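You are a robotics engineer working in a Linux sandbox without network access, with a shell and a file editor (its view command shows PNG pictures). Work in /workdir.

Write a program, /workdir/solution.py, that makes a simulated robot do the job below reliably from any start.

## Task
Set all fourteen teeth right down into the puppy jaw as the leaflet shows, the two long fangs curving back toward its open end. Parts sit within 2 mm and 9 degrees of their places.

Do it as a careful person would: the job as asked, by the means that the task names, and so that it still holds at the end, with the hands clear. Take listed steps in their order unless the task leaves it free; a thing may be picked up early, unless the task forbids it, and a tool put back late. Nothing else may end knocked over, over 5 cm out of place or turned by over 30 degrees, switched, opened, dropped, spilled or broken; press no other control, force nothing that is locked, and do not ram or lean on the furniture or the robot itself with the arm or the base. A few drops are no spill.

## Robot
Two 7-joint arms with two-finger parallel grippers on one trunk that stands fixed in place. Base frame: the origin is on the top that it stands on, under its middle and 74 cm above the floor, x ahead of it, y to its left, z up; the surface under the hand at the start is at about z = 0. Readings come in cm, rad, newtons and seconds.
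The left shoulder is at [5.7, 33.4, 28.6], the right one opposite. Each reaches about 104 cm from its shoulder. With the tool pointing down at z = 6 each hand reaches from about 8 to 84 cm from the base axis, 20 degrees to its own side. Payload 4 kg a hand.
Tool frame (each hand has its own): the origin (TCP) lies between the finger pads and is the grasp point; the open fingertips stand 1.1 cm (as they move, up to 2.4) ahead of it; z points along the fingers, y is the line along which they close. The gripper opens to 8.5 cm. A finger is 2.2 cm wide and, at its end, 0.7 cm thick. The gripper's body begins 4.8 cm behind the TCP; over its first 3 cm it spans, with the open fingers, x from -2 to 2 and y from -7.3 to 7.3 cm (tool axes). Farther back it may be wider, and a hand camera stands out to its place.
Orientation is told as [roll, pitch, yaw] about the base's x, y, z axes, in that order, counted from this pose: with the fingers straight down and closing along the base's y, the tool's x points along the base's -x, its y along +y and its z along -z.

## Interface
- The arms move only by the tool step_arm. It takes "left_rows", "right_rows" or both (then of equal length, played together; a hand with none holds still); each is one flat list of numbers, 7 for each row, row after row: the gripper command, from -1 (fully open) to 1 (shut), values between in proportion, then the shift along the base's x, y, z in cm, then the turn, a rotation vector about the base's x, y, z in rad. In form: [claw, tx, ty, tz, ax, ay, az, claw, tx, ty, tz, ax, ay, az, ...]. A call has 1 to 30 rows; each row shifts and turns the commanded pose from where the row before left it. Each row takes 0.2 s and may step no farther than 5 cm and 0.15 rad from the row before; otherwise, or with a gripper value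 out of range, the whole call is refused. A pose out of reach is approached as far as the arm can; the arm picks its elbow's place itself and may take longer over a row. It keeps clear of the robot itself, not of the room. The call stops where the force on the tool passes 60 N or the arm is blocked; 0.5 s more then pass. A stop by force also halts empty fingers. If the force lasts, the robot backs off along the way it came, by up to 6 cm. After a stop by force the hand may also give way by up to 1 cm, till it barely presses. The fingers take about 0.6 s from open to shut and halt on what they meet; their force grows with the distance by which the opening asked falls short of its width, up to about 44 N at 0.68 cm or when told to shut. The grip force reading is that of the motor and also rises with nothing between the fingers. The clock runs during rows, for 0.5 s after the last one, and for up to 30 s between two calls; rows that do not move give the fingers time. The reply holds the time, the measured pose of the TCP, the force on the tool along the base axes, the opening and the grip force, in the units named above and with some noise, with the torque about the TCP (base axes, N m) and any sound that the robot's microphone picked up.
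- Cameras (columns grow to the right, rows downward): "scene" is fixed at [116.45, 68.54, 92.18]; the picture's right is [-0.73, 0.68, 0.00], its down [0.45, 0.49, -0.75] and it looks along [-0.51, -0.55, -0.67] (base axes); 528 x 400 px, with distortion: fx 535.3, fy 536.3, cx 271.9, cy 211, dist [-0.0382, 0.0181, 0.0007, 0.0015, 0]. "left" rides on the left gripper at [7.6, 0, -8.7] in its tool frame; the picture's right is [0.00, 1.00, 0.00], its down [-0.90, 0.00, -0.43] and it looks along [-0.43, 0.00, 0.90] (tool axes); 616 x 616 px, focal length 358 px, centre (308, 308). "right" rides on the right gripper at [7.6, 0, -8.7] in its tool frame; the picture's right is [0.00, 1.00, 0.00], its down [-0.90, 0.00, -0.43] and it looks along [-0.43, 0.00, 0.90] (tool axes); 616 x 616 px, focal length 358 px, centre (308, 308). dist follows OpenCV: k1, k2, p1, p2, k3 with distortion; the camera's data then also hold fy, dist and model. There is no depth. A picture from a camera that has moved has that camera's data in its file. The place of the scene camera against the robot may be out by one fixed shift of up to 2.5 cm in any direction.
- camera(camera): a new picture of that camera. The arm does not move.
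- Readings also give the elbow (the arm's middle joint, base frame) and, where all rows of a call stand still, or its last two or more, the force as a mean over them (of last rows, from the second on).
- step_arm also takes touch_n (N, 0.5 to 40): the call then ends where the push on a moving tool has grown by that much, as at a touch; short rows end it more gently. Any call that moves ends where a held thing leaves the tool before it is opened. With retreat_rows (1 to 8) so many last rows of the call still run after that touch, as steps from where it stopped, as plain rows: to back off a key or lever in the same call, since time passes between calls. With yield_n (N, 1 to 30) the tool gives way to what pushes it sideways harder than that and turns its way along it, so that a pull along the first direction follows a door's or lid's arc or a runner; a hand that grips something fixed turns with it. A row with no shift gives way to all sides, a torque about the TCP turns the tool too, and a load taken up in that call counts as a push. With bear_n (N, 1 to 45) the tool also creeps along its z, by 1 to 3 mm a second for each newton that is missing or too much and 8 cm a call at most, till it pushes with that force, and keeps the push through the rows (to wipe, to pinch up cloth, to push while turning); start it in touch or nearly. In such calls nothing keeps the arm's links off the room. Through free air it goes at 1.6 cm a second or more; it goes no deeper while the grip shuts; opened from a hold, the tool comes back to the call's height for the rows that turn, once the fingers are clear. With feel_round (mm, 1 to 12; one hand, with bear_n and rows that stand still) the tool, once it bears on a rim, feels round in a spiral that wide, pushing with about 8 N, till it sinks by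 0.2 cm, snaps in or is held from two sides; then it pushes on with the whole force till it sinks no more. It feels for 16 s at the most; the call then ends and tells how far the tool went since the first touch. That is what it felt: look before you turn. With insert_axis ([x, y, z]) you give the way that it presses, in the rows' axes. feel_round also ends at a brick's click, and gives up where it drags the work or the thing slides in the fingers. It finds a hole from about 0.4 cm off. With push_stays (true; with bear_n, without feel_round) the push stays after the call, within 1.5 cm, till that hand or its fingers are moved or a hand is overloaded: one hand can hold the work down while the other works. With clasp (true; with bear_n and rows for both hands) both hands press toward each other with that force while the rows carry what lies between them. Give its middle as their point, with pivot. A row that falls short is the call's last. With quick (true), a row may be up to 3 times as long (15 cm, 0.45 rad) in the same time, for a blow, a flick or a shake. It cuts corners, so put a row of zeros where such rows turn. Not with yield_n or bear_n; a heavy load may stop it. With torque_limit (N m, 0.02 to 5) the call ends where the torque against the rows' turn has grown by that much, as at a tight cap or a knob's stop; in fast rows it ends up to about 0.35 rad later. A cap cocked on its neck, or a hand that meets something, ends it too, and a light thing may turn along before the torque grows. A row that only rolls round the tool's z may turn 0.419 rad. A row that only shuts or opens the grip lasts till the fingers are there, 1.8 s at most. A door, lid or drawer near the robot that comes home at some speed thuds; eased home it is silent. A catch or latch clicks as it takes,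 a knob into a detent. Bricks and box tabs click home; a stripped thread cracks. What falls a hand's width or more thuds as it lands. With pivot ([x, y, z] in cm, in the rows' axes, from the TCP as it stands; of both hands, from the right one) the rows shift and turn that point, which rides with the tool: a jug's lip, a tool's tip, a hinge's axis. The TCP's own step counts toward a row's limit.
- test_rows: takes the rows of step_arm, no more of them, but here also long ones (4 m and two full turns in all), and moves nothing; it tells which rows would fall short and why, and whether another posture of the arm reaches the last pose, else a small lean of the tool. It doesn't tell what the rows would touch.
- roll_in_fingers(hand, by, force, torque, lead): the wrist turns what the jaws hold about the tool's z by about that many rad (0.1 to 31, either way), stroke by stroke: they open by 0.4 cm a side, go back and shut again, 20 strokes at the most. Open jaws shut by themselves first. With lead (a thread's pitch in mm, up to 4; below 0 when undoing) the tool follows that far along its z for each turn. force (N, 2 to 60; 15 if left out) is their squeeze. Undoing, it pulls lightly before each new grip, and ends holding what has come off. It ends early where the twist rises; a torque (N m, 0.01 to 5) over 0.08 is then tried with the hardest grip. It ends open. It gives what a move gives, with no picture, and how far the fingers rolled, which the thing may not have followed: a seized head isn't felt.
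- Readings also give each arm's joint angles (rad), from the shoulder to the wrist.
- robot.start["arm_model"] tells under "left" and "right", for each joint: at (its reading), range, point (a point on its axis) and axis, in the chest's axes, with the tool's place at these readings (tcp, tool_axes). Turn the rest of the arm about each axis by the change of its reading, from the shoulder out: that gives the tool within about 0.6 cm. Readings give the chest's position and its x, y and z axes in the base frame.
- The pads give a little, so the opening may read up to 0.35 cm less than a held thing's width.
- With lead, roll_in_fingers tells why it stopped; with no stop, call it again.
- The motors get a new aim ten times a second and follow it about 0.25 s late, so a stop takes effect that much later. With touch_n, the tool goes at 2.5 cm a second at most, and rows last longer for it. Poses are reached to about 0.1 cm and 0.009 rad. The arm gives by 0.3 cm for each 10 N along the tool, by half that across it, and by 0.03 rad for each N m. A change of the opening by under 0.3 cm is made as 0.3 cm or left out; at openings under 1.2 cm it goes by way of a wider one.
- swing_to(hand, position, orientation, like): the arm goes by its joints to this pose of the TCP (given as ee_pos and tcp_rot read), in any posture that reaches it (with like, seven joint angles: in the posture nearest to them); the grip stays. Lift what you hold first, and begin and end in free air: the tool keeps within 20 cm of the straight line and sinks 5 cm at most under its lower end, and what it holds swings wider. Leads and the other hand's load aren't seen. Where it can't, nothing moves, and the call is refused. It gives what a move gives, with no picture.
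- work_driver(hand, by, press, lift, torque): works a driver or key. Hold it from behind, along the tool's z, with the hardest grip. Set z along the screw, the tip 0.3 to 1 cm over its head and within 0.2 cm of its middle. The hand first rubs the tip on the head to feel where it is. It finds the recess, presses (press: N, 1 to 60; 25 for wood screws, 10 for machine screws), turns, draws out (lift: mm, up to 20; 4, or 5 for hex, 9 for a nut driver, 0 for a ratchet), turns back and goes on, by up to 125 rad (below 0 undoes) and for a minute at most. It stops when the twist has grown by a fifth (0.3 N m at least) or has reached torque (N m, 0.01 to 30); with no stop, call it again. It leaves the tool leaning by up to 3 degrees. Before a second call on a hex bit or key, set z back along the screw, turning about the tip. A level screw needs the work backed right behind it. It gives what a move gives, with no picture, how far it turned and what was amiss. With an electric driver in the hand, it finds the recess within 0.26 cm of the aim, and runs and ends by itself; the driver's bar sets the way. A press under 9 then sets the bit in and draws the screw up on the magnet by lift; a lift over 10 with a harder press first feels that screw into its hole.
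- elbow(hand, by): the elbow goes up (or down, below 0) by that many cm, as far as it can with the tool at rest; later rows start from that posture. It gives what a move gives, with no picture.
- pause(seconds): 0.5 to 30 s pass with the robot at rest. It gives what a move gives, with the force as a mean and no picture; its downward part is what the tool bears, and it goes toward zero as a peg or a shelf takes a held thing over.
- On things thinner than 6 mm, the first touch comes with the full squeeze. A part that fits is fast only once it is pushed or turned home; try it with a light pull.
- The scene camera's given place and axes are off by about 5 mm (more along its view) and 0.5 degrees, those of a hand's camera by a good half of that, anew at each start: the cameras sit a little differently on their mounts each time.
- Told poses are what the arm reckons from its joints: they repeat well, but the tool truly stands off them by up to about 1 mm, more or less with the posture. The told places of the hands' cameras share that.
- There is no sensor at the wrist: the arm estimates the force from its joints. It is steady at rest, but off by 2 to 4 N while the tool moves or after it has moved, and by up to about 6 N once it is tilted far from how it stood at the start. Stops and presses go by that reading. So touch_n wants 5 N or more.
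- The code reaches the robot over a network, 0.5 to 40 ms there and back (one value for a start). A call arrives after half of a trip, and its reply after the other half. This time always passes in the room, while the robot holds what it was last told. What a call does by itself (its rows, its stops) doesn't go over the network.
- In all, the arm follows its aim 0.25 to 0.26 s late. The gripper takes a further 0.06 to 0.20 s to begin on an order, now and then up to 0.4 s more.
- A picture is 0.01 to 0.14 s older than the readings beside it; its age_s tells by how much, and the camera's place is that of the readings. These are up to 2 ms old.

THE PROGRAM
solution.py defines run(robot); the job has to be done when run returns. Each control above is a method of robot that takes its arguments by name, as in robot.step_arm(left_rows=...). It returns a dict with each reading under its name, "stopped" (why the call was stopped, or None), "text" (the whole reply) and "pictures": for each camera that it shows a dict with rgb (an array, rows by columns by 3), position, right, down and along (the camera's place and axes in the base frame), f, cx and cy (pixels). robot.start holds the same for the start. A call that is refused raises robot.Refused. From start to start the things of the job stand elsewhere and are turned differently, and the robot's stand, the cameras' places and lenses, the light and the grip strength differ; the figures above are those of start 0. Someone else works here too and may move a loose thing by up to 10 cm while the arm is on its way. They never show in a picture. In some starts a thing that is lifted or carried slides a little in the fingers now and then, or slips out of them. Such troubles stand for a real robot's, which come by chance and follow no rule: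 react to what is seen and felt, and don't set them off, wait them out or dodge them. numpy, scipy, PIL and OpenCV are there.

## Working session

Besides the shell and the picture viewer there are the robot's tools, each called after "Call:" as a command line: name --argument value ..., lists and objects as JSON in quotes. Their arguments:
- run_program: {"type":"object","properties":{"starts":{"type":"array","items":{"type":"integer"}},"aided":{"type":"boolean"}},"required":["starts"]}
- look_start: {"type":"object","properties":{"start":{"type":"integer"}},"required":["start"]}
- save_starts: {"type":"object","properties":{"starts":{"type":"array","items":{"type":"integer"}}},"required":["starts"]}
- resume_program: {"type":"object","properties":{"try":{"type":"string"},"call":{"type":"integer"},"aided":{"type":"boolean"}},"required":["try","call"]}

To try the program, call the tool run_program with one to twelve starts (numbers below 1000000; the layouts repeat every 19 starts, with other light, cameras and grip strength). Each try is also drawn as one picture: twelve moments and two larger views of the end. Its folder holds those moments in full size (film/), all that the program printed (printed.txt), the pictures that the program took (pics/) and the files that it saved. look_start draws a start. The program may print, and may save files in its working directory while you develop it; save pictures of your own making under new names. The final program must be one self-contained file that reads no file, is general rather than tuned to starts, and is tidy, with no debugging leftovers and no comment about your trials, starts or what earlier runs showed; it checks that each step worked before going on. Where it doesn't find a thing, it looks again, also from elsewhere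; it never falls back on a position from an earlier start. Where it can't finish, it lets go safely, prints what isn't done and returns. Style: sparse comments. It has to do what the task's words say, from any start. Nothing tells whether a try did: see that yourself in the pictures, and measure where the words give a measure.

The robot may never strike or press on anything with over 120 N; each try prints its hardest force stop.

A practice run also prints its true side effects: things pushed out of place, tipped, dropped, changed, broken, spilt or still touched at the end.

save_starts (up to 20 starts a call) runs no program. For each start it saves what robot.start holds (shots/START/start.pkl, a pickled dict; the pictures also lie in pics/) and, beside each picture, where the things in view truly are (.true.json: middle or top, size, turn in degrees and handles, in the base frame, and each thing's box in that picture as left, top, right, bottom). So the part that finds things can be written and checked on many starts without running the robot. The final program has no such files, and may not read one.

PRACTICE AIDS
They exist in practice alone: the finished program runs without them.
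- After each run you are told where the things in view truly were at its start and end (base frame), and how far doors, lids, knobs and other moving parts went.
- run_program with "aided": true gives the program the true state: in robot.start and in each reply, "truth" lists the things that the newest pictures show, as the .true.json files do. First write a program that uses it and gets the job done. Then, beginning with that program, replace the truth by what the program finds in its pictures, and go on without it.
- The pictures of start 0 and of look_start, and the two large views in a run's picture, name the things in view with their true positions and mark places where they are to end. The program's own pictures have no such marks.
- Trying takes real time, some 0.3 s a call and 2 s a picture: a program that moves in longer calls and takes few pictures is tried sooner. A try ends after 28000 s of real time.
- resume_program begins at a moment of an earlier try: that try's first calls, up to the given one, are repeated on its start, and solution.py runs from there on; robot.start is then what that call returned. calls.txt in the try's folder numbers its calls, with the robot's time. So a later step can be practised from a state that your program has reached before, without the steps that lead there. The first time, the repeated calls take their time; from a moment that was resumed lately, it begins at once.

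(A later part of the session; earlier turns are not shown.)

```bash
cd /workdir && md5sum solution.py dev/final_2.py && ls src dev && wc -l src/*.py solution.py && cat mk.sh dev/final.py
```

```text
1a7051ec95767ee41ebb3fa77cb71ab8  solution.py
1a7051ec95767ee41ebb3fa77cb71ab8  dev/final_2.py
dev:
base.py
c1.py
cal0.pkl
cal1.pkl
case_014_start0_261.pkl
case_014_start0_42.pkl
case_014_start11_188.pkl
case_014_start11_401.pkl
case_014_start11_50.pkl
case_20000.pkl
e1.py
e2.py
e3.py
e4.py
e5.py
e6.py
e7.py
ed.py
ev.sh
ev2.sh
ex1.py
ex2.py
f1.py
f2.py
fake.py
final.py
final_1.py
final_2.py
fitshape.py
fs2.py
h1.py
h2.py
h3.py
h4.py
h5.py
h6.py
j1.py
k1.py
ld.py
lg.sh
long_20000_0.png
long_20000_1.png
long_20000_2.png
long_538899.png
long_815523.png
long_815523_b.png
mv.py
ok.py
p1.py
p3.py
p4.py
p5.py
p6.py
p7.py
p8.py
probe_bear.py
probe_truth.py
q0.py
q1.py
q2.png
q2.py
q3.py
q4.py
r1.py
r10.py
r11.py
r2.py
r3.py
r9.png
r9.py
s1.py
shapes.pkl
src_final_1
t1.out
t1.py
t2.py
tab.py
try_grasp.py
try_mask.py
view.py

src:
a_shapes.py
b_vision.py
c_arm.py
d_bench.py
e_plan.py
f_job.py
z_debug.py
   262 src/a_shapes.py
   585 src/b_vision.py
   227 src/c_arm.py
   317 src/d_bench.py
   221 src/e_plan.py
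   235 src/f_job.py
    97 src/z_debug.py
  1823 solution.py
  3767 total
#!/bin/bash
cd /workdir; cat src/[a-y]_*.py src/z_debug.py > solution.py; python3 -c "import solution"
import glob, re
text=''.join(open(f).read() for f in sorted(glob.glob('/workdir/src/[a-y]_*.py')))
text=text.replace('''                except Trouble as trouble:
                    DBG("TROUBLE putting back", trouble)
''','''                except Trouble as trouble:
                    self.last_trouble = trouble
''')
lines=[l for l in text.splitlines() if not re.match(r'\s*(DBG|TRUTH|DROP|SHOVE|RECORD)\(',l)]
text='\n'.join(lines).replace(' + MISS()','').replace('Refused as e:','Refused:').rstrip()+'\n'
open('/workdir/solution.py','w').write(text)
```

```bash
cd /workdir && diff dev/final_2.py dev/try_grasp.py; cat dev/q3.py; cat dev/q4.py; cat src/z_debug.py
```

```text
1443c1443
<     """From above, across the tooth or end to end, however it lies."""
---
>     """From above, across the tooth or end to end, however it lies; in a tight place also askew."""
1447c1447,1448
<     for axis, side in product(range(len(lines)), (1, -1)):
---
>     heights = (0.5, 1.5) if kind is FANG else (0.5,)
>     for axis, side, askew, height in product(range(len(lines)), (1, -1), either_way(0.25), heights):
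1451c1452
<         turn = level(0, 0, 0, np.arctan2(-x, y)) @ frame(turn=X * np.clip(np.arcsin(slope), -0.3, 0.3)) @ DOWN
---
>         turn = level(0, 0, 0, np.arctan2(-x, y) + askew) @ frame(turn=X * np.clip(np.arcsin(slope), -0.3, 0.3)) @ DOWN
1453c1454,1455
<         sides = tooth.points @ closing
---
>         middle = apply(tooth.pose, (0, 0, kind.depth + height))
>         sides = tooth.points[abs((tooth.points - middle) @ turn[:3, 0]) < 2] @ closing
1455d1456
<         middle = apply(tooth.pose, (0, 0, kind.depth + 0.5))
1459c1460,1461
<             cost = (0, 0, 3, 1.5)[axis] + 4 * abs(slope) + abs(degrees) / 10 + 2 * abs(aside) + 1 / ahead + 2 / spare
---
>             cost = ((0, 0, 3, 1.5)[axis] + 4 * abs(slope) + 20 * abs(askew) + height + abs(degrees) / 10
>                     + 2 * abs(aside) + 1 / ahead + 2 / spare)
exec(open('dev/q0.py').read())
for n in ('044','047','087','097'): load(n)
print('gains',cam.TABLE/np.median(cam.tints[:9],axis=0))
vs=[load(n) for n in ('517','521','524')]
turn=np.array([[0,0,0],[-0.55,0.83,-0.05],[-0.83,-0.55,-0.01]]); turn[0]=np.cross(turn[1],turn[2])
pose=S.frame((59.31,-3.62,0.95),S.Rotation.from_matrix(turn.T).as_rotvec())@S.frame((0,0,-1.01))
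t0=S.Tooth(S.FANG,pose,False); poses=[]
for ns in (('427','431','434'),('458','461','464'),('488','491','494'),('517','521','524'),('548','551','555'),('578','581','585'),('621','624','627')):
    vs=[load(n) for n in ns]
    t=S.best_fits(vs,[t0],1)[0]; poses.append(t.pose)
    hs=[]
    for v in vs:
        m=S.paint(v,S.FANG,t.pose,np.zeros(v.rgb.shape[:2],np.uint8),parts=slice(1))
        m=cv2.erode(m,np.ones((5,5),np.uint8))>0
        h=v.hsv[m].copy(); h[:,0]=(h[:,0]+180)%360-180
        hs.append(np.r_[np.median(h,axis=0),v.root_colour(S.FANG)[m].mean()])
    print(ns,t.root,'like %.2f'%S.likeness(vs,t),*hs)
    near=vs[1].on_level(vs[1].centre,1.0)
    f=S.find_fallen(vs,map(b.explained,vs),S.FANG,near,b.ground,[]); print('   found',f and f.root, 'aimed at',near)
pickle.dump(dict(jaw=b.jaw,trays=b.trays,poses=poses),open('dev/case_20000.pkl','wb'))
others=b.seated
for pose in poses:
    t=S.Tooth(S.FANG,pose,False); b.loose=[t]
    for st in (1,2):
        t0=time.time()
        takes=list(S.islice(job.planner.takes(t,st,others),50))
        plans=list(S.islice(job.planner.plans([t],st),400))
        p=job.planner.choose([t],(st,))
        print(st,'takes',len(takes),'plans',len(plans),'chosen',p and (p.arm.name,S.split(p.take)),'%.1fs'%(time.time()-t0))
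import sys, pickle, json, importlib.util, time, collections
import numpy as np
spec=importlib.util.spec_from_file_location('S', sys.argv[1]); S=importlib.util.module_from_spec(spec); sys.modules['S']=S; spec.loader.exec_module(S)
np.set_printoptions(precision=2, suppress=True, linewidth=200)
class Fake:
    Refused=KeyError
    def __init__(s,n): s.start=pickle.load(open(f'/workdir/shots/{n}/start.pkl','rb'))
    def test_rows(s,**k): return {'text':'ok'}
def bench(n):
    job=S.Job(Fake(n)); b=job.bench; b.use=lambda arm:None
    v=[b.scene.view(job.bench.robot.start['pictures']['scene'])]
    T=json.load(open(f'shots/{n}/pics/000_scene.true.json')); T=T if isinstance(T,list) else T['things']
    j=[t for t in T if t['name']=='puppy jaw'][0]; b.jaw=S.level(*j['centre'][:2],4.4,np.radians(j['yaw']))
    teeth=[t for t in T if 'tooth' in t['name']]
    b.trays=[]
    while len(b.trays)<2 and (t:=S.spot_tray(v,[b.jaw]+b.trays)) is not None: b.trays.append(t)
    for a in b.arms: a.calibrated=S.norm(b.jaw[:2,3]-a.shoulder[:2])<68
    return job
def sample(job,rng):
    b=job.bench
    k=rng.integers(14); kind=S.SOCKETS[k].kind
    b.filled={s:S.HALF_TURNS[0] for s in S.SOCKETS[:k]}
    while True:
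        tray=b.trays[rng.integers(len(b.trays))]
        a=S.apply(tray,(rng.uniform(-6,6),rng.uniform(-8,8),0)); c=S.apply(b.jaw,S.SOCKETS[k].mouth)
        p=a+(c-a)*rng.uniform(0.2,1.1)+np.r_[rng.normal(0,2,2),0]
        turn=S.level(0,0,0,rng.uniform(0,6.3))@S.frame(turn=S.Y*np.radians(85))@S.level(0,0,0,np.pi*rng.integers(2)+(np.pi/2)*(kind is S.INCISOR and rng.random()<0.7))
        pose=S.on_tray(kind,turn,p)
        g=b.ground(S.apply(pose,kind.points))
        if np.ptp(g)<0.01 and g[0]<1.5:
            return S.Tooth(kind,S.shifted(pose,S.Z*(g[0]-S.TRAY_TOP)),False),g[0]
if __name__=='__main__':
    res=[]
    for n in range(19):
        job=bench(n); b=job.bench
        if len(b.trays)<2: continue
        rng=np.random.default_rng(n)
        for i in range(int(sys.argv[2])):
            t,g=sample(job,rng); b.loose=[t]; t0=time.time()
            st=next((st for st in (1,2) if any(job.planner.takes(t,st,b.seated))),None)
            res.append((n,i,t.kind.name,round(float(g),1),st,time.time()-t0))
    print(len(res),collections.Counter((r[3],r[4]) for r in res))
    print('none',[r[:4] for r in res if r[4] is None]); print('max time %.1f'%max(r[5] for r in res))


np.set_printoptions(precision=2, suppress=True, linewidth=200, legacy="1.25")
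LOG = []
TRACE = []
def DBG(*a):
    if a[0] is not None:
        LOG.append(" ".join(f"{x:.2f}" if isinstance(x, (float, np.floating)) else str(x) for x in a))
LAST = {}
INJECT = 0
def MISS():
    LAST["n"] = LAST.get("n", 0) + 1
    return INJECT * np.array([np.cos(LAST["n"] * 2.4), np.sin(LAST["n"] * 2.4), 0])
RECORDS = []
VIEWS = []
def RECORD(job, plan, knocked):
    b = job.bench
    RECORDS.append(dict(view=len(VIEWS), knocked=knocked, held=plan.arm.load.pose.copy(), jaw=b.jaw.copy(), socket=SOCKETS.index(plan.socket), goal=plan.goal,
        filled=[(SOCKETS.index(s), f) for s, f in b.filled.items()], arm=plan.arm.name))
def TRUTH(tooth):
    ts = [t for t in LAST.get("truth") or [] if "tooth" in t["name"]]
    if ts:
        p = tooth.kind.points; c = apply(tooth.pose, (p.max(0) + p.min(0)) / 2)
        t = min(ts, key=lambda t: norm(np.array(t.get("centre", t.get("middle"))) - c))
        LOG.append(f"     truth-est {np.array(t.get('centre', t.get('middle'))) - c}")
DROPS = 0
SHOVES = 0
def SHOVE(job, plan):
    b = job.bench
    rng = LAST.setdefault("rng", np.random.default_rng(int(abs(job.bench.jaw[0, 3]) * 1e4)))
    if plan.socket and rng.random() < SHOVES and LAST.get("shoves", 0) < 2:
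        LAST["shoves"] = LAST.get("shoves", 0) + 1
        what = b.jaw if rng.random() < 0.6 else min(b.trays, key=lambda t: gap(t, plan.tooth.pose))
        a, r = rng.uniform(0, 6.3), rng.uniform(1, 10)
        new = shifted(what @ level(0, 0, 0, rng.uniform(-0.35, 0.35)), (r * np.cos(a), r * np.sin(a), 0))
        DBG("SHOVED", "jaw" if what is b.jaw else "tray", r, np.degrees(heading(new) - heading(what)))
        if what is not b.jaw:
            for t in b.loose:
                if beyond(what, TRAY, t.middle) < 0:
                    t.pose = new @ inverse(what) @ t.pose
        what[:] = new
def DROP(job, plan):
    LAST["picks"] = LAST.get("picks", 0) + bool(plan.socket)
    rng = LAST.setdefault("rng", np.random.default_rng(int(abs(job.bench.jaw[0, 3]) * 1e4)))
    if plan.socket and rng.random() < DROPS and LAST.get("drops", 0) < 3:
        LAST["drops"] = LAST.get("drops", 0) + 1
        arm = plan.arm
        a, b = at_height(arm.pose, 13), job.hover(plan)
        t = rng.uniform(0, 1.1)
        arm.move(a)
        mid = join(arm.state(a) + (arm.state(b) - arm.state(a)) * t)
        rows = arm.rows([mid])
        rows[-2:] = [[0.3] + r[1:] for r in rows[-2:]]
        arm.play(rows + [[0.3, 0, 0, 0, 0, 0, 0]] * 3); arm.grip(0)
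        DBG("DROPPED", plan.tooth.kind.name, arm.pose[:3, 3])
        raise Trouble("dropped for a test")
_run = run
def run(robot):
    import pickle, traceback
    views, truths = VIEWS, []
    class Spy:
        def __getattr__(self, name):
            f = getattr(robot, name)
            if name != "camera":
                return f
            def camera(**kw):
                r = f(**kw); LAST["truth"] = r.get("truth"); return r
            return camera
    cv = Camera.view
    import time
    T0 = time.process_time()
    def view(self, picture, tool=None, opening=OPEN):
        v = cv(self, picture, tool, opening)
        views.append(dict(picture=picture, gains=self.TABLE / np.median(self.tints[:9], axis=0), mount=self.mount, tool=tool, opening=opening))
        truths.append(LAST.get('truth'))
        LOG.append(f"[view {len(views) - 1}]")
        return v
    Camera.view = view
    play = Arm.play
    def logged(self, rows, **options):
        r = play(self, rows, **options)
        TRACE.append(f"{len(LOG)} t={self.readings['t']:.1f} {self.name} n={len(rows)} {options or ''} {split(self.pose)} F={self.reading('wrist_force')} w={self.opening:.2f} q={self.reading('joint angles')} {r or ''}")
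        if r and not options or 'sound' in self.readings['text'].lower() or 'heard' in self.readings['text'].lower():
            LOG.append('!! ' + str(r) + ' | ' + ' '.join(l for l in self.readings['text'].splitlines() if 'sound' in l.lower() or 'heard' in l.lower()))
        return r
    Arm.play = logged
    try:
        _run(Spy())
    except Exception:
        LOG.append(traceback.format_exc()); print(traceback.format_exc()[-600:])
    finally:
        Camera.view = cv
        LOG.append(f"cpu {time.process_time() - T0:.0f} s, {len(views)} views")
        Arm.play = play
        open('trace.txt', 'w').write('\n'.join(TRACE) + '\n')
        open("log.txt", "w").write("\n".join(LOG).replace("]\n  ", "]  ") + "\n")
        pickle.dump(views, open("views.pkl", "wb")); pickle.dump(truths, open("truths.pkl", "wb")); pickle.dump(RECORDS, open("records.pkl", "wb"))
```

```bash
cd /workdir && cat src/a_shapes.py
```

```text
"""Set the fourteen teeth into the puppy jaw, in the order of the leaflet.

Lengths are in cm, poses are 4 x 4 matrices in the base frame.
"""
from dataclasses import dataclass
from functools import cached_property
from itertools import islice, product

import cv2
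import numpy as np
from scipy.optimize import least_squares
from scipy.spatial.distance import cdist
from scipy.spatial.transform import Rotation

# ---------------------------------------------------------------- geometry

X, Y, Z = np.eye(3)


def frame(at=(0, 0, 0), turn=(0, 0, 0)):
    pose = np.eye(4)
    pose[:3, :3] = cv2.Rodrigues(np.array(turn, float))[0]
    pose[:3, 3] = at
    return pose


def level(x, y, z, yaw):
    return frame((x, y, z), (0, 0, yaw))


def inverse(pose):
    result = np.eye(4)
    result[:3, :3] = pose[:3, :3].T
    result[:3, 3] = -pose[:3, 3] @ pose[:3, :3]
    return result


def apply(pose, points):
    return np.asarray(points, float) @ pose[:3, :3].T + pose[:3, 3]


def shifted(pose, by):
    return frame(by) @ pose


def turn_between(a, b):
    return Rotation.from_matrix(b[:3, :3] @ a[:3, :3].T).as_rotvec()


def heading(pose):
    return np.arctan2(pose[1, 0], pose[0, 0])


def wrap(angle):
    return (angle + np.pi) % (2 * np.pi) - np.pi


def norm(v):
    return float(np.linalg.norm(v))


def gap(a, b):
    """Level distance between two poses."""
    return norm(a[:2, 3] - b[:2, 3])


def ramp(value, low, high):
    return np.clip((value - low) / (high - low), 0, 1)


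# ---------------------------------------------------------------- the parts
# A tooth's origin is the tip of its root, z up, y toward the jaw's open end.

HALF_TURNS = [level(0, 0, 0, 0), level(0, 0, 0, np.pi)]


def section(z, half_x, half_y, power=2.0, y=0.0):
    angle = np.arange(24) * np.pi / 12
    c, s = np.cos(angle), np.sin(angle)
    return np.c_[half_x * np.sign(c) * abs(c) ** (2 / power),
                 y + half_y * np.sign(s) * abs(s) ** (2 / power), np.full(24, z)]


def rectangle(z, half_x, half_y):
    return np.array([[i * half_x, j * half_y, z] for i, j in ((1, 1), (-1, 1), (-1, -1), (1, -1))])


def cheek_crown(half_x, half_y, top, cusp_x, cusp_y, cusps):
    body = [section(z, half_x - less, half_y - less * 1.05, 3.6)
            for z, less in ((1.6, 0.064), (2.02, 0), (2.45, 0.017), (2.81, 0.145))]
    return [np.vstack(body)] + [
        np.vstack([section(2.81 + (top - 2.81) * t, cusp_x * s, cusp_y * s, y=y)
                   for t, s in ((0, 1), (0.5, 0.66), (1, 0.08))]) for y in cusps]


def incisor_crown():
    return [np.vstack([section(*s, 3.4) for s in (
        (1.6, 0.632, 0.575), (2.16, 0.695, 0.625), (2.93, 0.71, 0.51), (3.8, 0.57, 0.125))])]


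def fang_crown():
    rings = [section(z, half_x, half_y, 2.8, y) for z, y, half_x, half_y in (
        (2.02, 0, 0.925, 1.1), (3.0, 0, 0.94, 1.06), (3.96, 0, 0.87, 0.98),
        (4.93, 0.21, 0.68, 0.735), (5.89, 0.54, 0.45, 0.53), (6.84, 1.26, 0.05, 0.1))]
    return [np.vstack(pair) for pair in zip(rings, rings[1:])]


@dataclass(eq=False)
class Kind:
    name: str
    root: tuple        # half width, half length, height
    crown: list        # convex pieces
    colour: tuple      # of the root: hue and its spread in degrees, least saturation
    close_along: int   # the axis that the fingers close along at the jaw
    two_way: bool      # the same after half a turn

    @cached_property
    def parts(self):
        a, b, height = self.root
        root = np.vstack([rectangle(0, a - 0.14, b - 0.14), rectangle(0.22, a, b), rectangle(height, a, b)])
        return [root] + self.crown

    @cached_property
    def points(self):
        return np.vstack(self.parts)

    @cached_property
    def top(self):
        return self.points[:, 2].max()

    @property
    def depth(self):
        return self.root[2]

    @property
    def flips(self):
        return HALF_TURNS[:1 + self.two_way]

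    def width(self, axis):
        """What the fingers read on the crown's foot."""
        return np.ptp(self.points[self.points[:, 2] < self.depth + 1.3, axis]) - 0.05


LARGE = Kind("large cheek tooth", (0.6, 1.6, 1.6),
             cheek_crown(0.87, 1.955, 4.42, 0.685, 0.776, (-0.85, 0.85)), (282, 34, 0.2), 0, True)
MEDIUM = Kind("medium cheek tooth", (0.5, 1.12, 1.6),
              cheek_crown(0.76, 1.452, 4.12, 0.628, 0.72, (0,)), (120, 40, 0.22), 0, True)
SMALL = Kind("small cheek tooth", (0.45, 0.755, 1.6),
             cheek_crown(0.69, 1.05, 3.7, 0.553, 0.783, (0,)), (42, 22, 0.52), 0, True)
INCISOR = Kind("incisor", (0.495, 0.4, 1.6), incisor_crown(), (225, 32, 0.33), 1, True)
FANG = Kind("fang", (0.66, 0.8, 2.02), fang_crown(), (7, 11, 0.53), 0, False)
KINDS = (LARGE, MEDIUM, SMALL, INCISOR, FANG)

GUM_TOP = 4.4
RIM = 0.18
PLATE = (10.0, 12.5)
PLATE_TOP = 1.4
TONGUE_HEIGHT = 1.4
TRAY = (10.0, 12.0)
TRAY_TOP = 1.6
TRAY_FLOOR = 0.7
LEAFLET_TOP = 28.0


@dataclass(eq=False)
class Socket:
    kind: Kind
    x: float
    y: float

    @property
    def mouth(self):
        return np.array([self.x, self.y, 0.0])

    @property
    def border(self):
        return section(0, *np.add(self.kind.root[:2], RIM + 0.07), 8) + self.mouth

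    @property
    def seat(self):
        return frame((self.x, self.y, -self.kind.depth))


# The jaw's origin is in the plane of the gum's top, y toward its open end.
SOCKETS = [Socket(kind, side * x, y) for kind, x, y in (
    (LARGE, 6.8, 6.8), (MEDIUM, 6.1, 1.9), (SMALL, 5.5, -2.1), (INCISOR, 3.9, -9.2),
    (INCISOR, 2.34, -9.75), (INCISOR, 0.78, -10.0), (FANG, 5.6, -6.7)) for side in (-1, 1)]
HALF_GUM = np.array([(2.5, -11.1), (5.65, -10.2), (7.4, -6.85), (7.0, -2.5), (8.75, 9.3), (8.2, 10.2),
                     (6.3, 10.2), (5.65, 9.4), (4.1, -2.3), (3.85, -6.85), (2.0, -8.35)])
GUM = np.vstack([HALF_GUM, HALF_GUM[::-1] * (-1, 1)])


@dataclass(eq=False)
class Tooth:
    kind: Kind
    pose: np.ndarray
    sunk: bool = True   # its root stands in a hole

    @property
    def points(self):
        return apply(self.pose, self.kind.points)

    @property
    def middle(self):
        return apply(self.pose, (0, 0, self.kind.top / 2))

    @property
    def root(self):
        return apply(self.pose, (0, 0, self.kind.depth / 2))

    @property
    def upright(self):
        return self.pose[2, 2] > 0.9


def beyond(pose, half, points):
    """How far the points lie outside a level rectangle."""
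    return (abs(apply(inverse(pose), points)[..., :2]) - half).max(-1)


# ---------------------------------------------------------------- the hand

DOWN = frame(turn=(0, np.pi, 0))
OPEN = 8.5
EMPTY = 0.2   # fingers that shut farther hold nothing
BULGES = np.array([(x, side * y, z) for x, y, z in ((10.3, 2.6, -7), (0, 7.3, -4.8), (0, 3, 2))
                   for side in (-1, 1)])   # camera, palm and fingertips


def tip_ahead(opening):
    """How far the fingertips stand ahead of the TCP."""
    return np.sqrt(5.5 ** 2 - (opening / 2 - 0.7) ** 2) - 3.1


def hand_boxes(opening, wider=0.0):
    """Camera, wrist, palm, fingers and knuckles in the tool frame, as (low corner, high corner)."""
    tip, inner = tip_ahead(opening), opening / 2
    boxes = [((2, -2.6, -14), (10.3, 2.6, -7.0)), ((-4.5, -5, -35), (4.5, 5, -9)),
             ((-2.2, -7.3, -12), (2.2, 7.3, -4.8))]
    for half, near, far, back, front in ((1.1, 0, 0.7, 4.8, 0), (0.8, 0.7, 1.6, 4.8, 0.7),
                                         (1.9, 0.1, 3.2, 8.0, 4.2)):
        near, far = inner + near, inner + far + wider
        boxes += [((-half, near, tip - back), (half, far, tip - front)),
                  ((-half, -far, tip - back), (half, -near, tip - front))]
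    return np.array(boxes)


def hand_points(opening, wider=0.0):
    """Points along the edges of the hand."""
    shares = [s for s in product(np.linspace(0, 1, 6), repeat=3) if sum(v in (0, 1) for v in s) >= 2]
    return np.vstack([low + (high - low) * shares for low, high in hand_boxes(opening, wider)])


def clearance(tool, boxes, points):
    """The least distance from the hand to the points."""
    if not len(points):
        return np.inf
    local = apply(inverse(tool), points)[:, None]
    outside = np.maximum(boxes[:, 0] - local, local - boxes[:, 1])
    return float((np.linalg.norm(np.maximum(outside, 0), axis=-1) + np.minimum(outside.max(-1), 0)).min())
```

```bash
cd /workdir && cat src/b_vision.py | head -330
```

```text
# ---------------------------------------------------------------- pictures


class Camera:
    """Keeps a camera's error on its mount, and evens out its colour cast by the table top."""

    TABLE = np.array([1.09, 1.0, 0.84])

    def __init__(self):
        self.mount = np.eye(4)
        self.tints = []

    def view(self, picture, tool=None, opening=OPEN):
        pixels = picture["rgb"][::4, ::4, :3].reshape(-1, 3) + 1.0
        plain = pixels[pixels[:, 0] < 1.35 * pixels[:, 1]]
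        bright = np.median(plain[plain[:, 1] >= np.percentile(plain[:, 1], 62)], axis=0)
        self.tints.append(bright / bright[1])
        gains = self.TABLE / np.median(self.tints[:9], axis=0)
        return View(picture, gains, self.mount, tool, opening)


class View:
    """A picture with its camera; tool and opening are given for a hand's camera."""

    def __init__(self, picture, gains, mount, tool, opening):
        self.rgb = np.ascontiguousarray(picture["rgb"][..., :3] * gains, np.float32)
        axes = np.stack([picture["right"], picture["down"], picture["along"]], axis=1)
        self.told = frame(picture["position"], Rotation.from_matrix(axes).as_rotvec())
        self.pose = self.told @ mount
        self.focal = np.array([picture["f"], picture.get("fy", picture["f"])])
        self.centre = np.array([picture["cx"], picture["cy"]]) - 0.5
        self.dist = picture.get("dist")
        self.tool, self.opening = tool, opening
        self.size = np.array(self.rgb.shape[1::-1])
        self.root_maps = {}

    @property
    def eye(self):
        return self.pose[:3, 3]

    def project(self, points):
        local = (points - self.eye) @ self.pose[:3, :3]
        xy = local[..., :2] / np.maximum(local[..., 2:], 0.5)
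        if self.dist is not None:
            r2 = np.minimum((xy ** 2).sum(-1, keepdims=True), 1.0)
            xy = xy * (1 + self.dist[0] * r2 + self.dist[1] * r2 ** 2)
        return self.centre + self.focal * xy

    def on_level(self, pixel, z):
        ray = self.pose[:3, :3] @ np.append((pixel - self.centre) / self.focal, 1)
        return self.eye + ray * (z - self.eye[2]) / min(ray[2], -1e-3)

    def shows(self, points, margin=3):
        """Which points are in the picture and not behind or right beside the camera's own hand."""
        pixels = self.project(points)
        shown = ((pixels > margin) & (pixels < self.size - 1 - margin)).all(-1)
        if self.tool is not None:
            back = inverse(self.tool)
            eye = apply(back, self.eye)
            rays = apply(back, points) - eye
            rays[abs(rays) < 1e-6] = 1e-6
            for low, high in hand_boxes(self.opening)[2:] + np.outer((-1, 1), (0.1, 0.12, 0.1)):
                a, b = (low - eye) / rays, (high - eye) / rays
                enter, leave = np.minimum(a, b).max(-1), np.maximum(a, b).min(-1)
                shown &= (enter > leave) | (enter > 1)
        return shown

    @cached_property
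    def gradients(self):
        smooth = cv2.GaussianBlur(np.sqrt(self.rgb + 8), (0, 0), 0.8)
        return np.gradient(smooth, axis=1), np.gradient(smooth, axis=0)

    @cached_property
    def hsv(self):
        return cv2.cvtColor(cv2.GaussianBlur(self.rgb, (0, 0), 0.8), cv2.COLOR_RGB2HSV)

    @cached_property
    def ivory(self):
        smooth = cv2.GaussianBlur(self.rgb, (0, 0), 0.8) + 4
        red, green, blue = np.moveaxis(smooth, -1, 0)
        return (ramp(red / blue, 0.9, 1.0) * ramp(red / green, 1.4, 1.25)
                * ramp(self.hsv[..., 1], 0.55, 0.42) * ramp(green, 40, 80))

    @cached_property
    def pink(self):
        red, green, blue = np.moveaxis(self.rgb, -1, 0)
        return ramp(red - green - 1.5 * np.maximum(green - blue, 0), 8, 60) * ramp(red, 70, 130)

    @cached_property
    def slate(self):
        red, green, blue = np.moveaxis(cv2.GaussianBlur(self.rgb, (0, 0), 1.0) + 4, -1, 0)
        return (ramp(blue / red, 0.86, 0.98) * ramp(blue / red, 1.9, 1.6) * ramp(green / red, 1.55, 1.35)
                * ramp(green, 200, 165))

    def root_colour(self, kind):
        if kind not in self.root_maps:
            hue, saturation, value = np.moveaxis(self.hsv, -1, 0)
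            middle, spread, vivid = kind.colour
            off = abs((hue - middle + 180) % 360 - 180)
            self.root_maps[kind] = (ramp(off, spread, 0.55 * spread) * ramp(saturation, vivid, vivid + 0.13)
                                    * ramp(value, 15, 35))
        return self.root_maps[kind]


def sample(image, pixels, how=cv2.INTER_LINEAR):
    pixels = np.asarray(pixels, np.float32)
    return cv2.remap(image, pixels[..., 0], pixels[..., 1], how, borderMode=cv2.BORDER_REPLICATE)


def peak_offset(before, at, after):
    return 0.5 * (before - after) / np.minimum(before - 2 * at + after, -1e-6)


def paint(view, kind, pose, mask, corner=(0, 0), parts=slice(None)):
    for part in kind.parts[parts]:
        pixels = np.clip(view.project(apply(pose, part)) - corner, -2000, 2000)
        cv2.fillConvexPoly(mask, cv2.convexHull(np.round(pixels * 16).astype(np.int32)), 1, shift=4)
    return mask


def covered_by(view, teeth):
    mask = np.zeros(view.rgb.shape[:2], np.uint8)
    for tooth in teeth:
        paint(view, tooth.kind, tooth.pose, mask, parts=slice(int(tooth.sunk), None))
    return cv2.dilate(mask, np.ones((5, 5), np.uint8))


# ---------------------------------------------------------------- fitting poses

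STANDING_PLAY = (0.5, 0.5, 0.03, 0.01, 0.01, 0.02)
FALLEN_PLAY = (0.3, 0.3, 0.3, 0.2, 0.2, 0.2)


@dataclass
class Marks:
    """Points of a thing, each seen on a line through a pixel."""
    view: View
    points: np.ndarray
    pixels: np.ndarray
    normals: np.ndarray
    spread: float

    def misses(self, pose):
        return ((self.view.project(apply(pose, self.points)) - self.pixels) * self.normals).sum(-1)


def solve_pose(prior, play, about, marks, start=None):
    """The pose that fits the marks; play is its spread about prior, in the axes of about."""
    play = np.array(play, float)
    local = inverse(about) @ prior

    def pose_at(x):
        return about @ frame(x[:3] * play[:3], x[3:] * play[3:]) @ local

    def misses(x):
        pose = pose_at(x)
        return np.concatenate([m.misses(pose) for m in marks])

    x = np.zeros(6)
    if start is not None:
        step = inverse(about) @ start @ inverse(local)
        x = np.r_[step[:3, 3], turn_between(np.eye(4), step)] / play
    spread = np.concatenate([np.full(len(m.points), m.spread) for m in marks])
    for tolerance in (3.0, 1.5, 0.8, 0.6, 0.6):
        miss = misses(x)
        slope = np.stack([(misses(x + d) - miss) / 1e-3 for d in np.eye(6) * 1e-3], axis=1)
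        weighted = slope.T / (spread ** 2 * (1 + (miss / tolerance) ** 2))
        x = x - np.linalg.solve(weighted @ slope + np.eye(6), weighted @ miss + x)
    return pose_at(x)


def outline(view, tooth, covered=None, spacing=1.5):
    """The tooth's visible outline: its points, pixels, outward normals, and which are of the root."""
    kind = tooth.kind
    from_above = apply(inverse(tooth.pose), view.eye)[2] > kind.depth
    hulls = []
    for index in range(int(tooth.sunk), len(kind.parts)):
        pixels = view.project(apply(tooth.pose, kind.parts[index]))
        order = cv2.convexHull(pixels.astype(np.float32), returnPoints=False)[:, 0]
        corners = pixels[order]
        sides = np.roll(corners, -1, axis=0) - corners
        lengths = np.maximum(np.linalg.norm(sides, axis=1), 1e-6)
        normals = sides[:, ::-1] * (1, -1) / lengths[:, None]
        hulls.append((index, kind.parts[index][order], corners, normals, lengths))
    rows = []
    for index, points, corners, normals, lengths in hulls:
        along = np.r_[0, np.cumsum(lengths)]
        at = np.arange(0.5, min(along[-1], 900), spacing)
        side = np.searchsorted(along, at) - 1
        part = ((at - along[side]) / lengths[side])[:, None]
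        points = points[side] * (1 - part) + np.roll(points, -1, axis=0)[side] * part
        pixels = view.project(apply(tooth.pose, points))
        keep = np.ones(len(at), bool)
        for other, _, other_corners, other_normals, _ in hulls:
            in_front = other == 0 if from_above else index == 0
            if other != index and not in_front:
                outside = (pixels @ other_normals.T - (other_corners * other_normals).sum(1)).max(1)
                keep &= outside > (-0.1 if index and other else 0.8)
        rows.append(np.c_[points, pixels, normals[side], np.full(len(at), index == 0)][keep])
    rows = np.vstack(rows)
    keep = view.shows(apply(tooth.pose, rows[:, :3]), margin=8)
    if covered is not None and len(rows):
        keep &= sample(covered, rows[None, :, 3:5], cv2.INTER_NEAREST)[0] == 0
    rows = rows[keep]
    return rows[:, :3], rows[:, 3:5], rows[:, 5:7], rows[:, 7] > 0


def edge_strength(view, pixels, normals):
    across, down = (sample(g, pixels) for g in view.gradients)
    return np.linalg.norm(across * normals[:, None, :1] + down * normals[:, None, 1:], axis=-1)


def colour_inside(view, kind, pixels, normals, of_root):
    inside = pixels - 2.2 * normals[:, None]
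    return np.where(of_root[:, None], sample(view.root_colour(kind), inside), sample(view.ivory, inside))


def edge_merit(view, kind, pixels, normals, of_root):
    edge = edge_strength(view, pixels, normals)
    return edge / (edge + 0.3) * (0.3 + 0.7 * colour_inside(view, kind, pixels, normals, of_root))


def outline_marks(view, tooth, reach, covered=None):
    """Marks on the edges within reach pixels of the outline, and the outline's length."""
    points, pixels, normals, of_root = outline(view, tooth, covered)
    if not len(points):
        return Marks(view, points, pixels, normals, 1.0), 0
    steps = np.arange(-reach - 1.5, reach + 1.51, 0.25)
    line = pixels[:, None] + steps[:, None] * normals[:, None]
    profile = sample(view.rgb, line, cv2.INTER_CUBIC)
    edge = np.linalg.norm(profile[:, 6:] - profile[:, :-6], axis=-1)
    steps, line = steps[3:-3], line[:, 3:-3]
    peaks = (edge[:, 1:-1] >= edge[:, :-2]) & (edge[:, 1:-1] > edge[:, 2:]) & (edge[:, 1:-1] > 10)
    merit = (np.sqrt(edge) * np.exp(-0.5 * (steps / reach) ** 2)
             * (0.3 + colour_inside(view, tooth.kind, line, normals, of_root)))[:, 1:-1] * peaks
    row, best = np.arange(len(points)), merit.argmax(1) + 1
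    offset = steps[best] + 0.25 * peak_offset(*(edge[row, best + i] for i in (-1, 0, 1)))
    found = peaks.any(1)
    return Marks(view, points[found], (pixels + offset[:, None] * normals)[found], normals[found], 1.0), len(row)


def agreement(view, tooth, covered=None):
    """The share of the outline that lies on an edge; None where too little of it shows."""
    marks, length = outline_marks(view, tooth, 2, covered)
    return (abs(marks.misses(tooth.pose)) < 0.9).sum() / length if length >= 15 else None


def slid_to_fit(view, tooth, radius):
    """The tooth, slid on its level by up to radius pixels to where its outline fits best."""
    _, pixels, normals, of_root = outline(view, tooth, spacing=3)
    if len(pixels) < 8:
        return tooth
    steps = np.linspace(-radius, radius, 2 * int(np.ceil(radius / 1.5)) + 1)
    shifts = np.array(list(product(steps, steps)))
    merit = edge_merit(view, tooth.kind, pixels[:, None] + shifts, normals, of_root).mean(0)
    middle = tooth.middle
    there = view.on_level(view.project(middle) + shifts[merit.argmax()], middle[2])
    return Tooth(tooth.kind, shifted(tooth.pose, there - middle), tooth.sunk)


def fit_tooth(views, tooth, play, about=None, prior=None, reaches=(3, 2, 1.5)):
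    prior = tooth.pose if prior is None else prior
    about = frame(tooth.middle) if about is None else about
    for reach in reaches:
        marks = [outline_marks(view, tooth, reach)[0] for view in views]
        tooth = Tooth(tooth.kind, solve_pose(prior, play, about, marks, tooth.pose), tooth.sunk)
    return tooth


def fit_held(view, tooth, along, down, tips, play):
    """Try the tooth at these shifts along the pads and downward, tipped by these angles, and fit the best."""
    closing = view.tool[:3, 1]
    about = level(*apply(view.tool, (0, 0, 1.8)), np.arctan2(closing[1], closing[0]) - np.pi / 2)
    slides = np.array(list(product(along, (-0.07, 0, 0.07), np.negative(down))))
    shifts = slides @ about[:3, :3].T
    guesses = []
    for degrees in tips:
        tipped = about @ frame(turn=Y * np.radians(degrees)) @ inverse(about) @ tooth.pose
        points, _, normals, of_root = outline(view, Tooth(tooth.kind, tipped, False), spacing=3)
        if len(points) >= 8:
            pixels = view.project(apply(tipped, points)[:, None] + shifts)
            merit = np.average(edge_merit(view, tooth.kind, pixels, normals, of_root), axis=0, weights=1 + of_root)
            merit -= 0.03 * np.linalg.norm(slides, axis=1) + 0.002 * abs(degrees)
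            guesses.append((merit.max(), shifted(tipped, shifts[merit.argmax()])))
    fits = [fit_tooth([view], Tooth(tooth.kind, pose, False), (play[0], 0.1, play[1], 0.02, play[2], 0.012),
                      about, tooth.pose, reaches=(2, 1.5))
            for _, pose in sorted(guesses, key=lambda guess: -guess[0])[:3]]
    return max(fits, key=lambda fit: agreement(view, fit) or 0, default=tooth)


def find_held(view, tooth, trust):
    """A held tooth sits as it was taken or has slid down; it counts as askew if that fits better by trust."""
    def share(fit):
        return agreement(view, fit) or 0

    best = fit_held(view, tooth, np.linspace(-0.2, 0.2, 9), (0,), (0,), (0.1, 0.05, 0.01))
    sight = apply(view.tool, (0, 0, 1.8)) - view.eye
    if norm(sight[:2]) > 0.3 * norm(sight):   # from straight above a slide does not show
        slid = fit_held(view, tooth, (0,), np.arange(0.3, 2.05, 0.1), (-3, 0, 3), (0.04, 1.0, 0.03))
        if tooth.pose[2, 3] - slid.pose[2, 3] > 0.4 and share(slid) > share(best):
            best = slid
    askew = fit_held(view, best, np.linspace(-0.6, 0.6, 21), (0,), range(-10, 11, 2), (0.3, 0.05, 0.1))
    return askew if share(askew) > share(best) + trust else best


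def likeness(views, tooth):
    """What speaks for a loose tooth: the colours of its root and crown, and edges along its outline."""
    total = 0.0
    for view in views:
        pixels = view.project(tooth.points)
        low = np.clip(pixels.min(0) - 1, 0, view.size - 2).astype(int)
        high = np.clip(pixels.max(0) + 2, low + 1, view.size).astype(int)
        window = np.s_[low[1]:high[1], low[0]:high[0]]
        root, crown = (paint(view, tooth.kind, tooth.pose, np.zeros((high - low)[::-1], np.uint8), low, parts) > 0
                       for parts in (slice(1), slice(1, None)))
        if apply(inverse(tooth.pose), view.eye)[2] > tooth.kind.depth:
            root &= ~crown
        colour = ((2 * view.root_colour(tooth.kind)[window] - 1)[root].sum()
                  + (view.ivory[window] - 1)[crown & ~root].sum())
        _, pixels, normals, _ = outline(view, tooth, spacing=3)
        edge = edge_strength(view, pixels[:, None], normals) if len(pixels) else np.zeros(0)
        scale = view.focal[0] / norm(tooth.middle - view.eye)
        total += colour / scale ** 2 + 1.5 * (edge / (edge + 0.25) - 0.45).sum() / scale
    return total / len(views)


def root_blobs(view, kind, covered):
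    """The middles of the patches of a root's colour, with their areas."""
    mask = ((view.root_colour(kind) > 0.5) & (covered == 0)).astype(np.uint8)
    mask = cv2.morphologyEx(mask, cv2.MORPH_OPEN, np.ones((4, 4), np.uint8))
```

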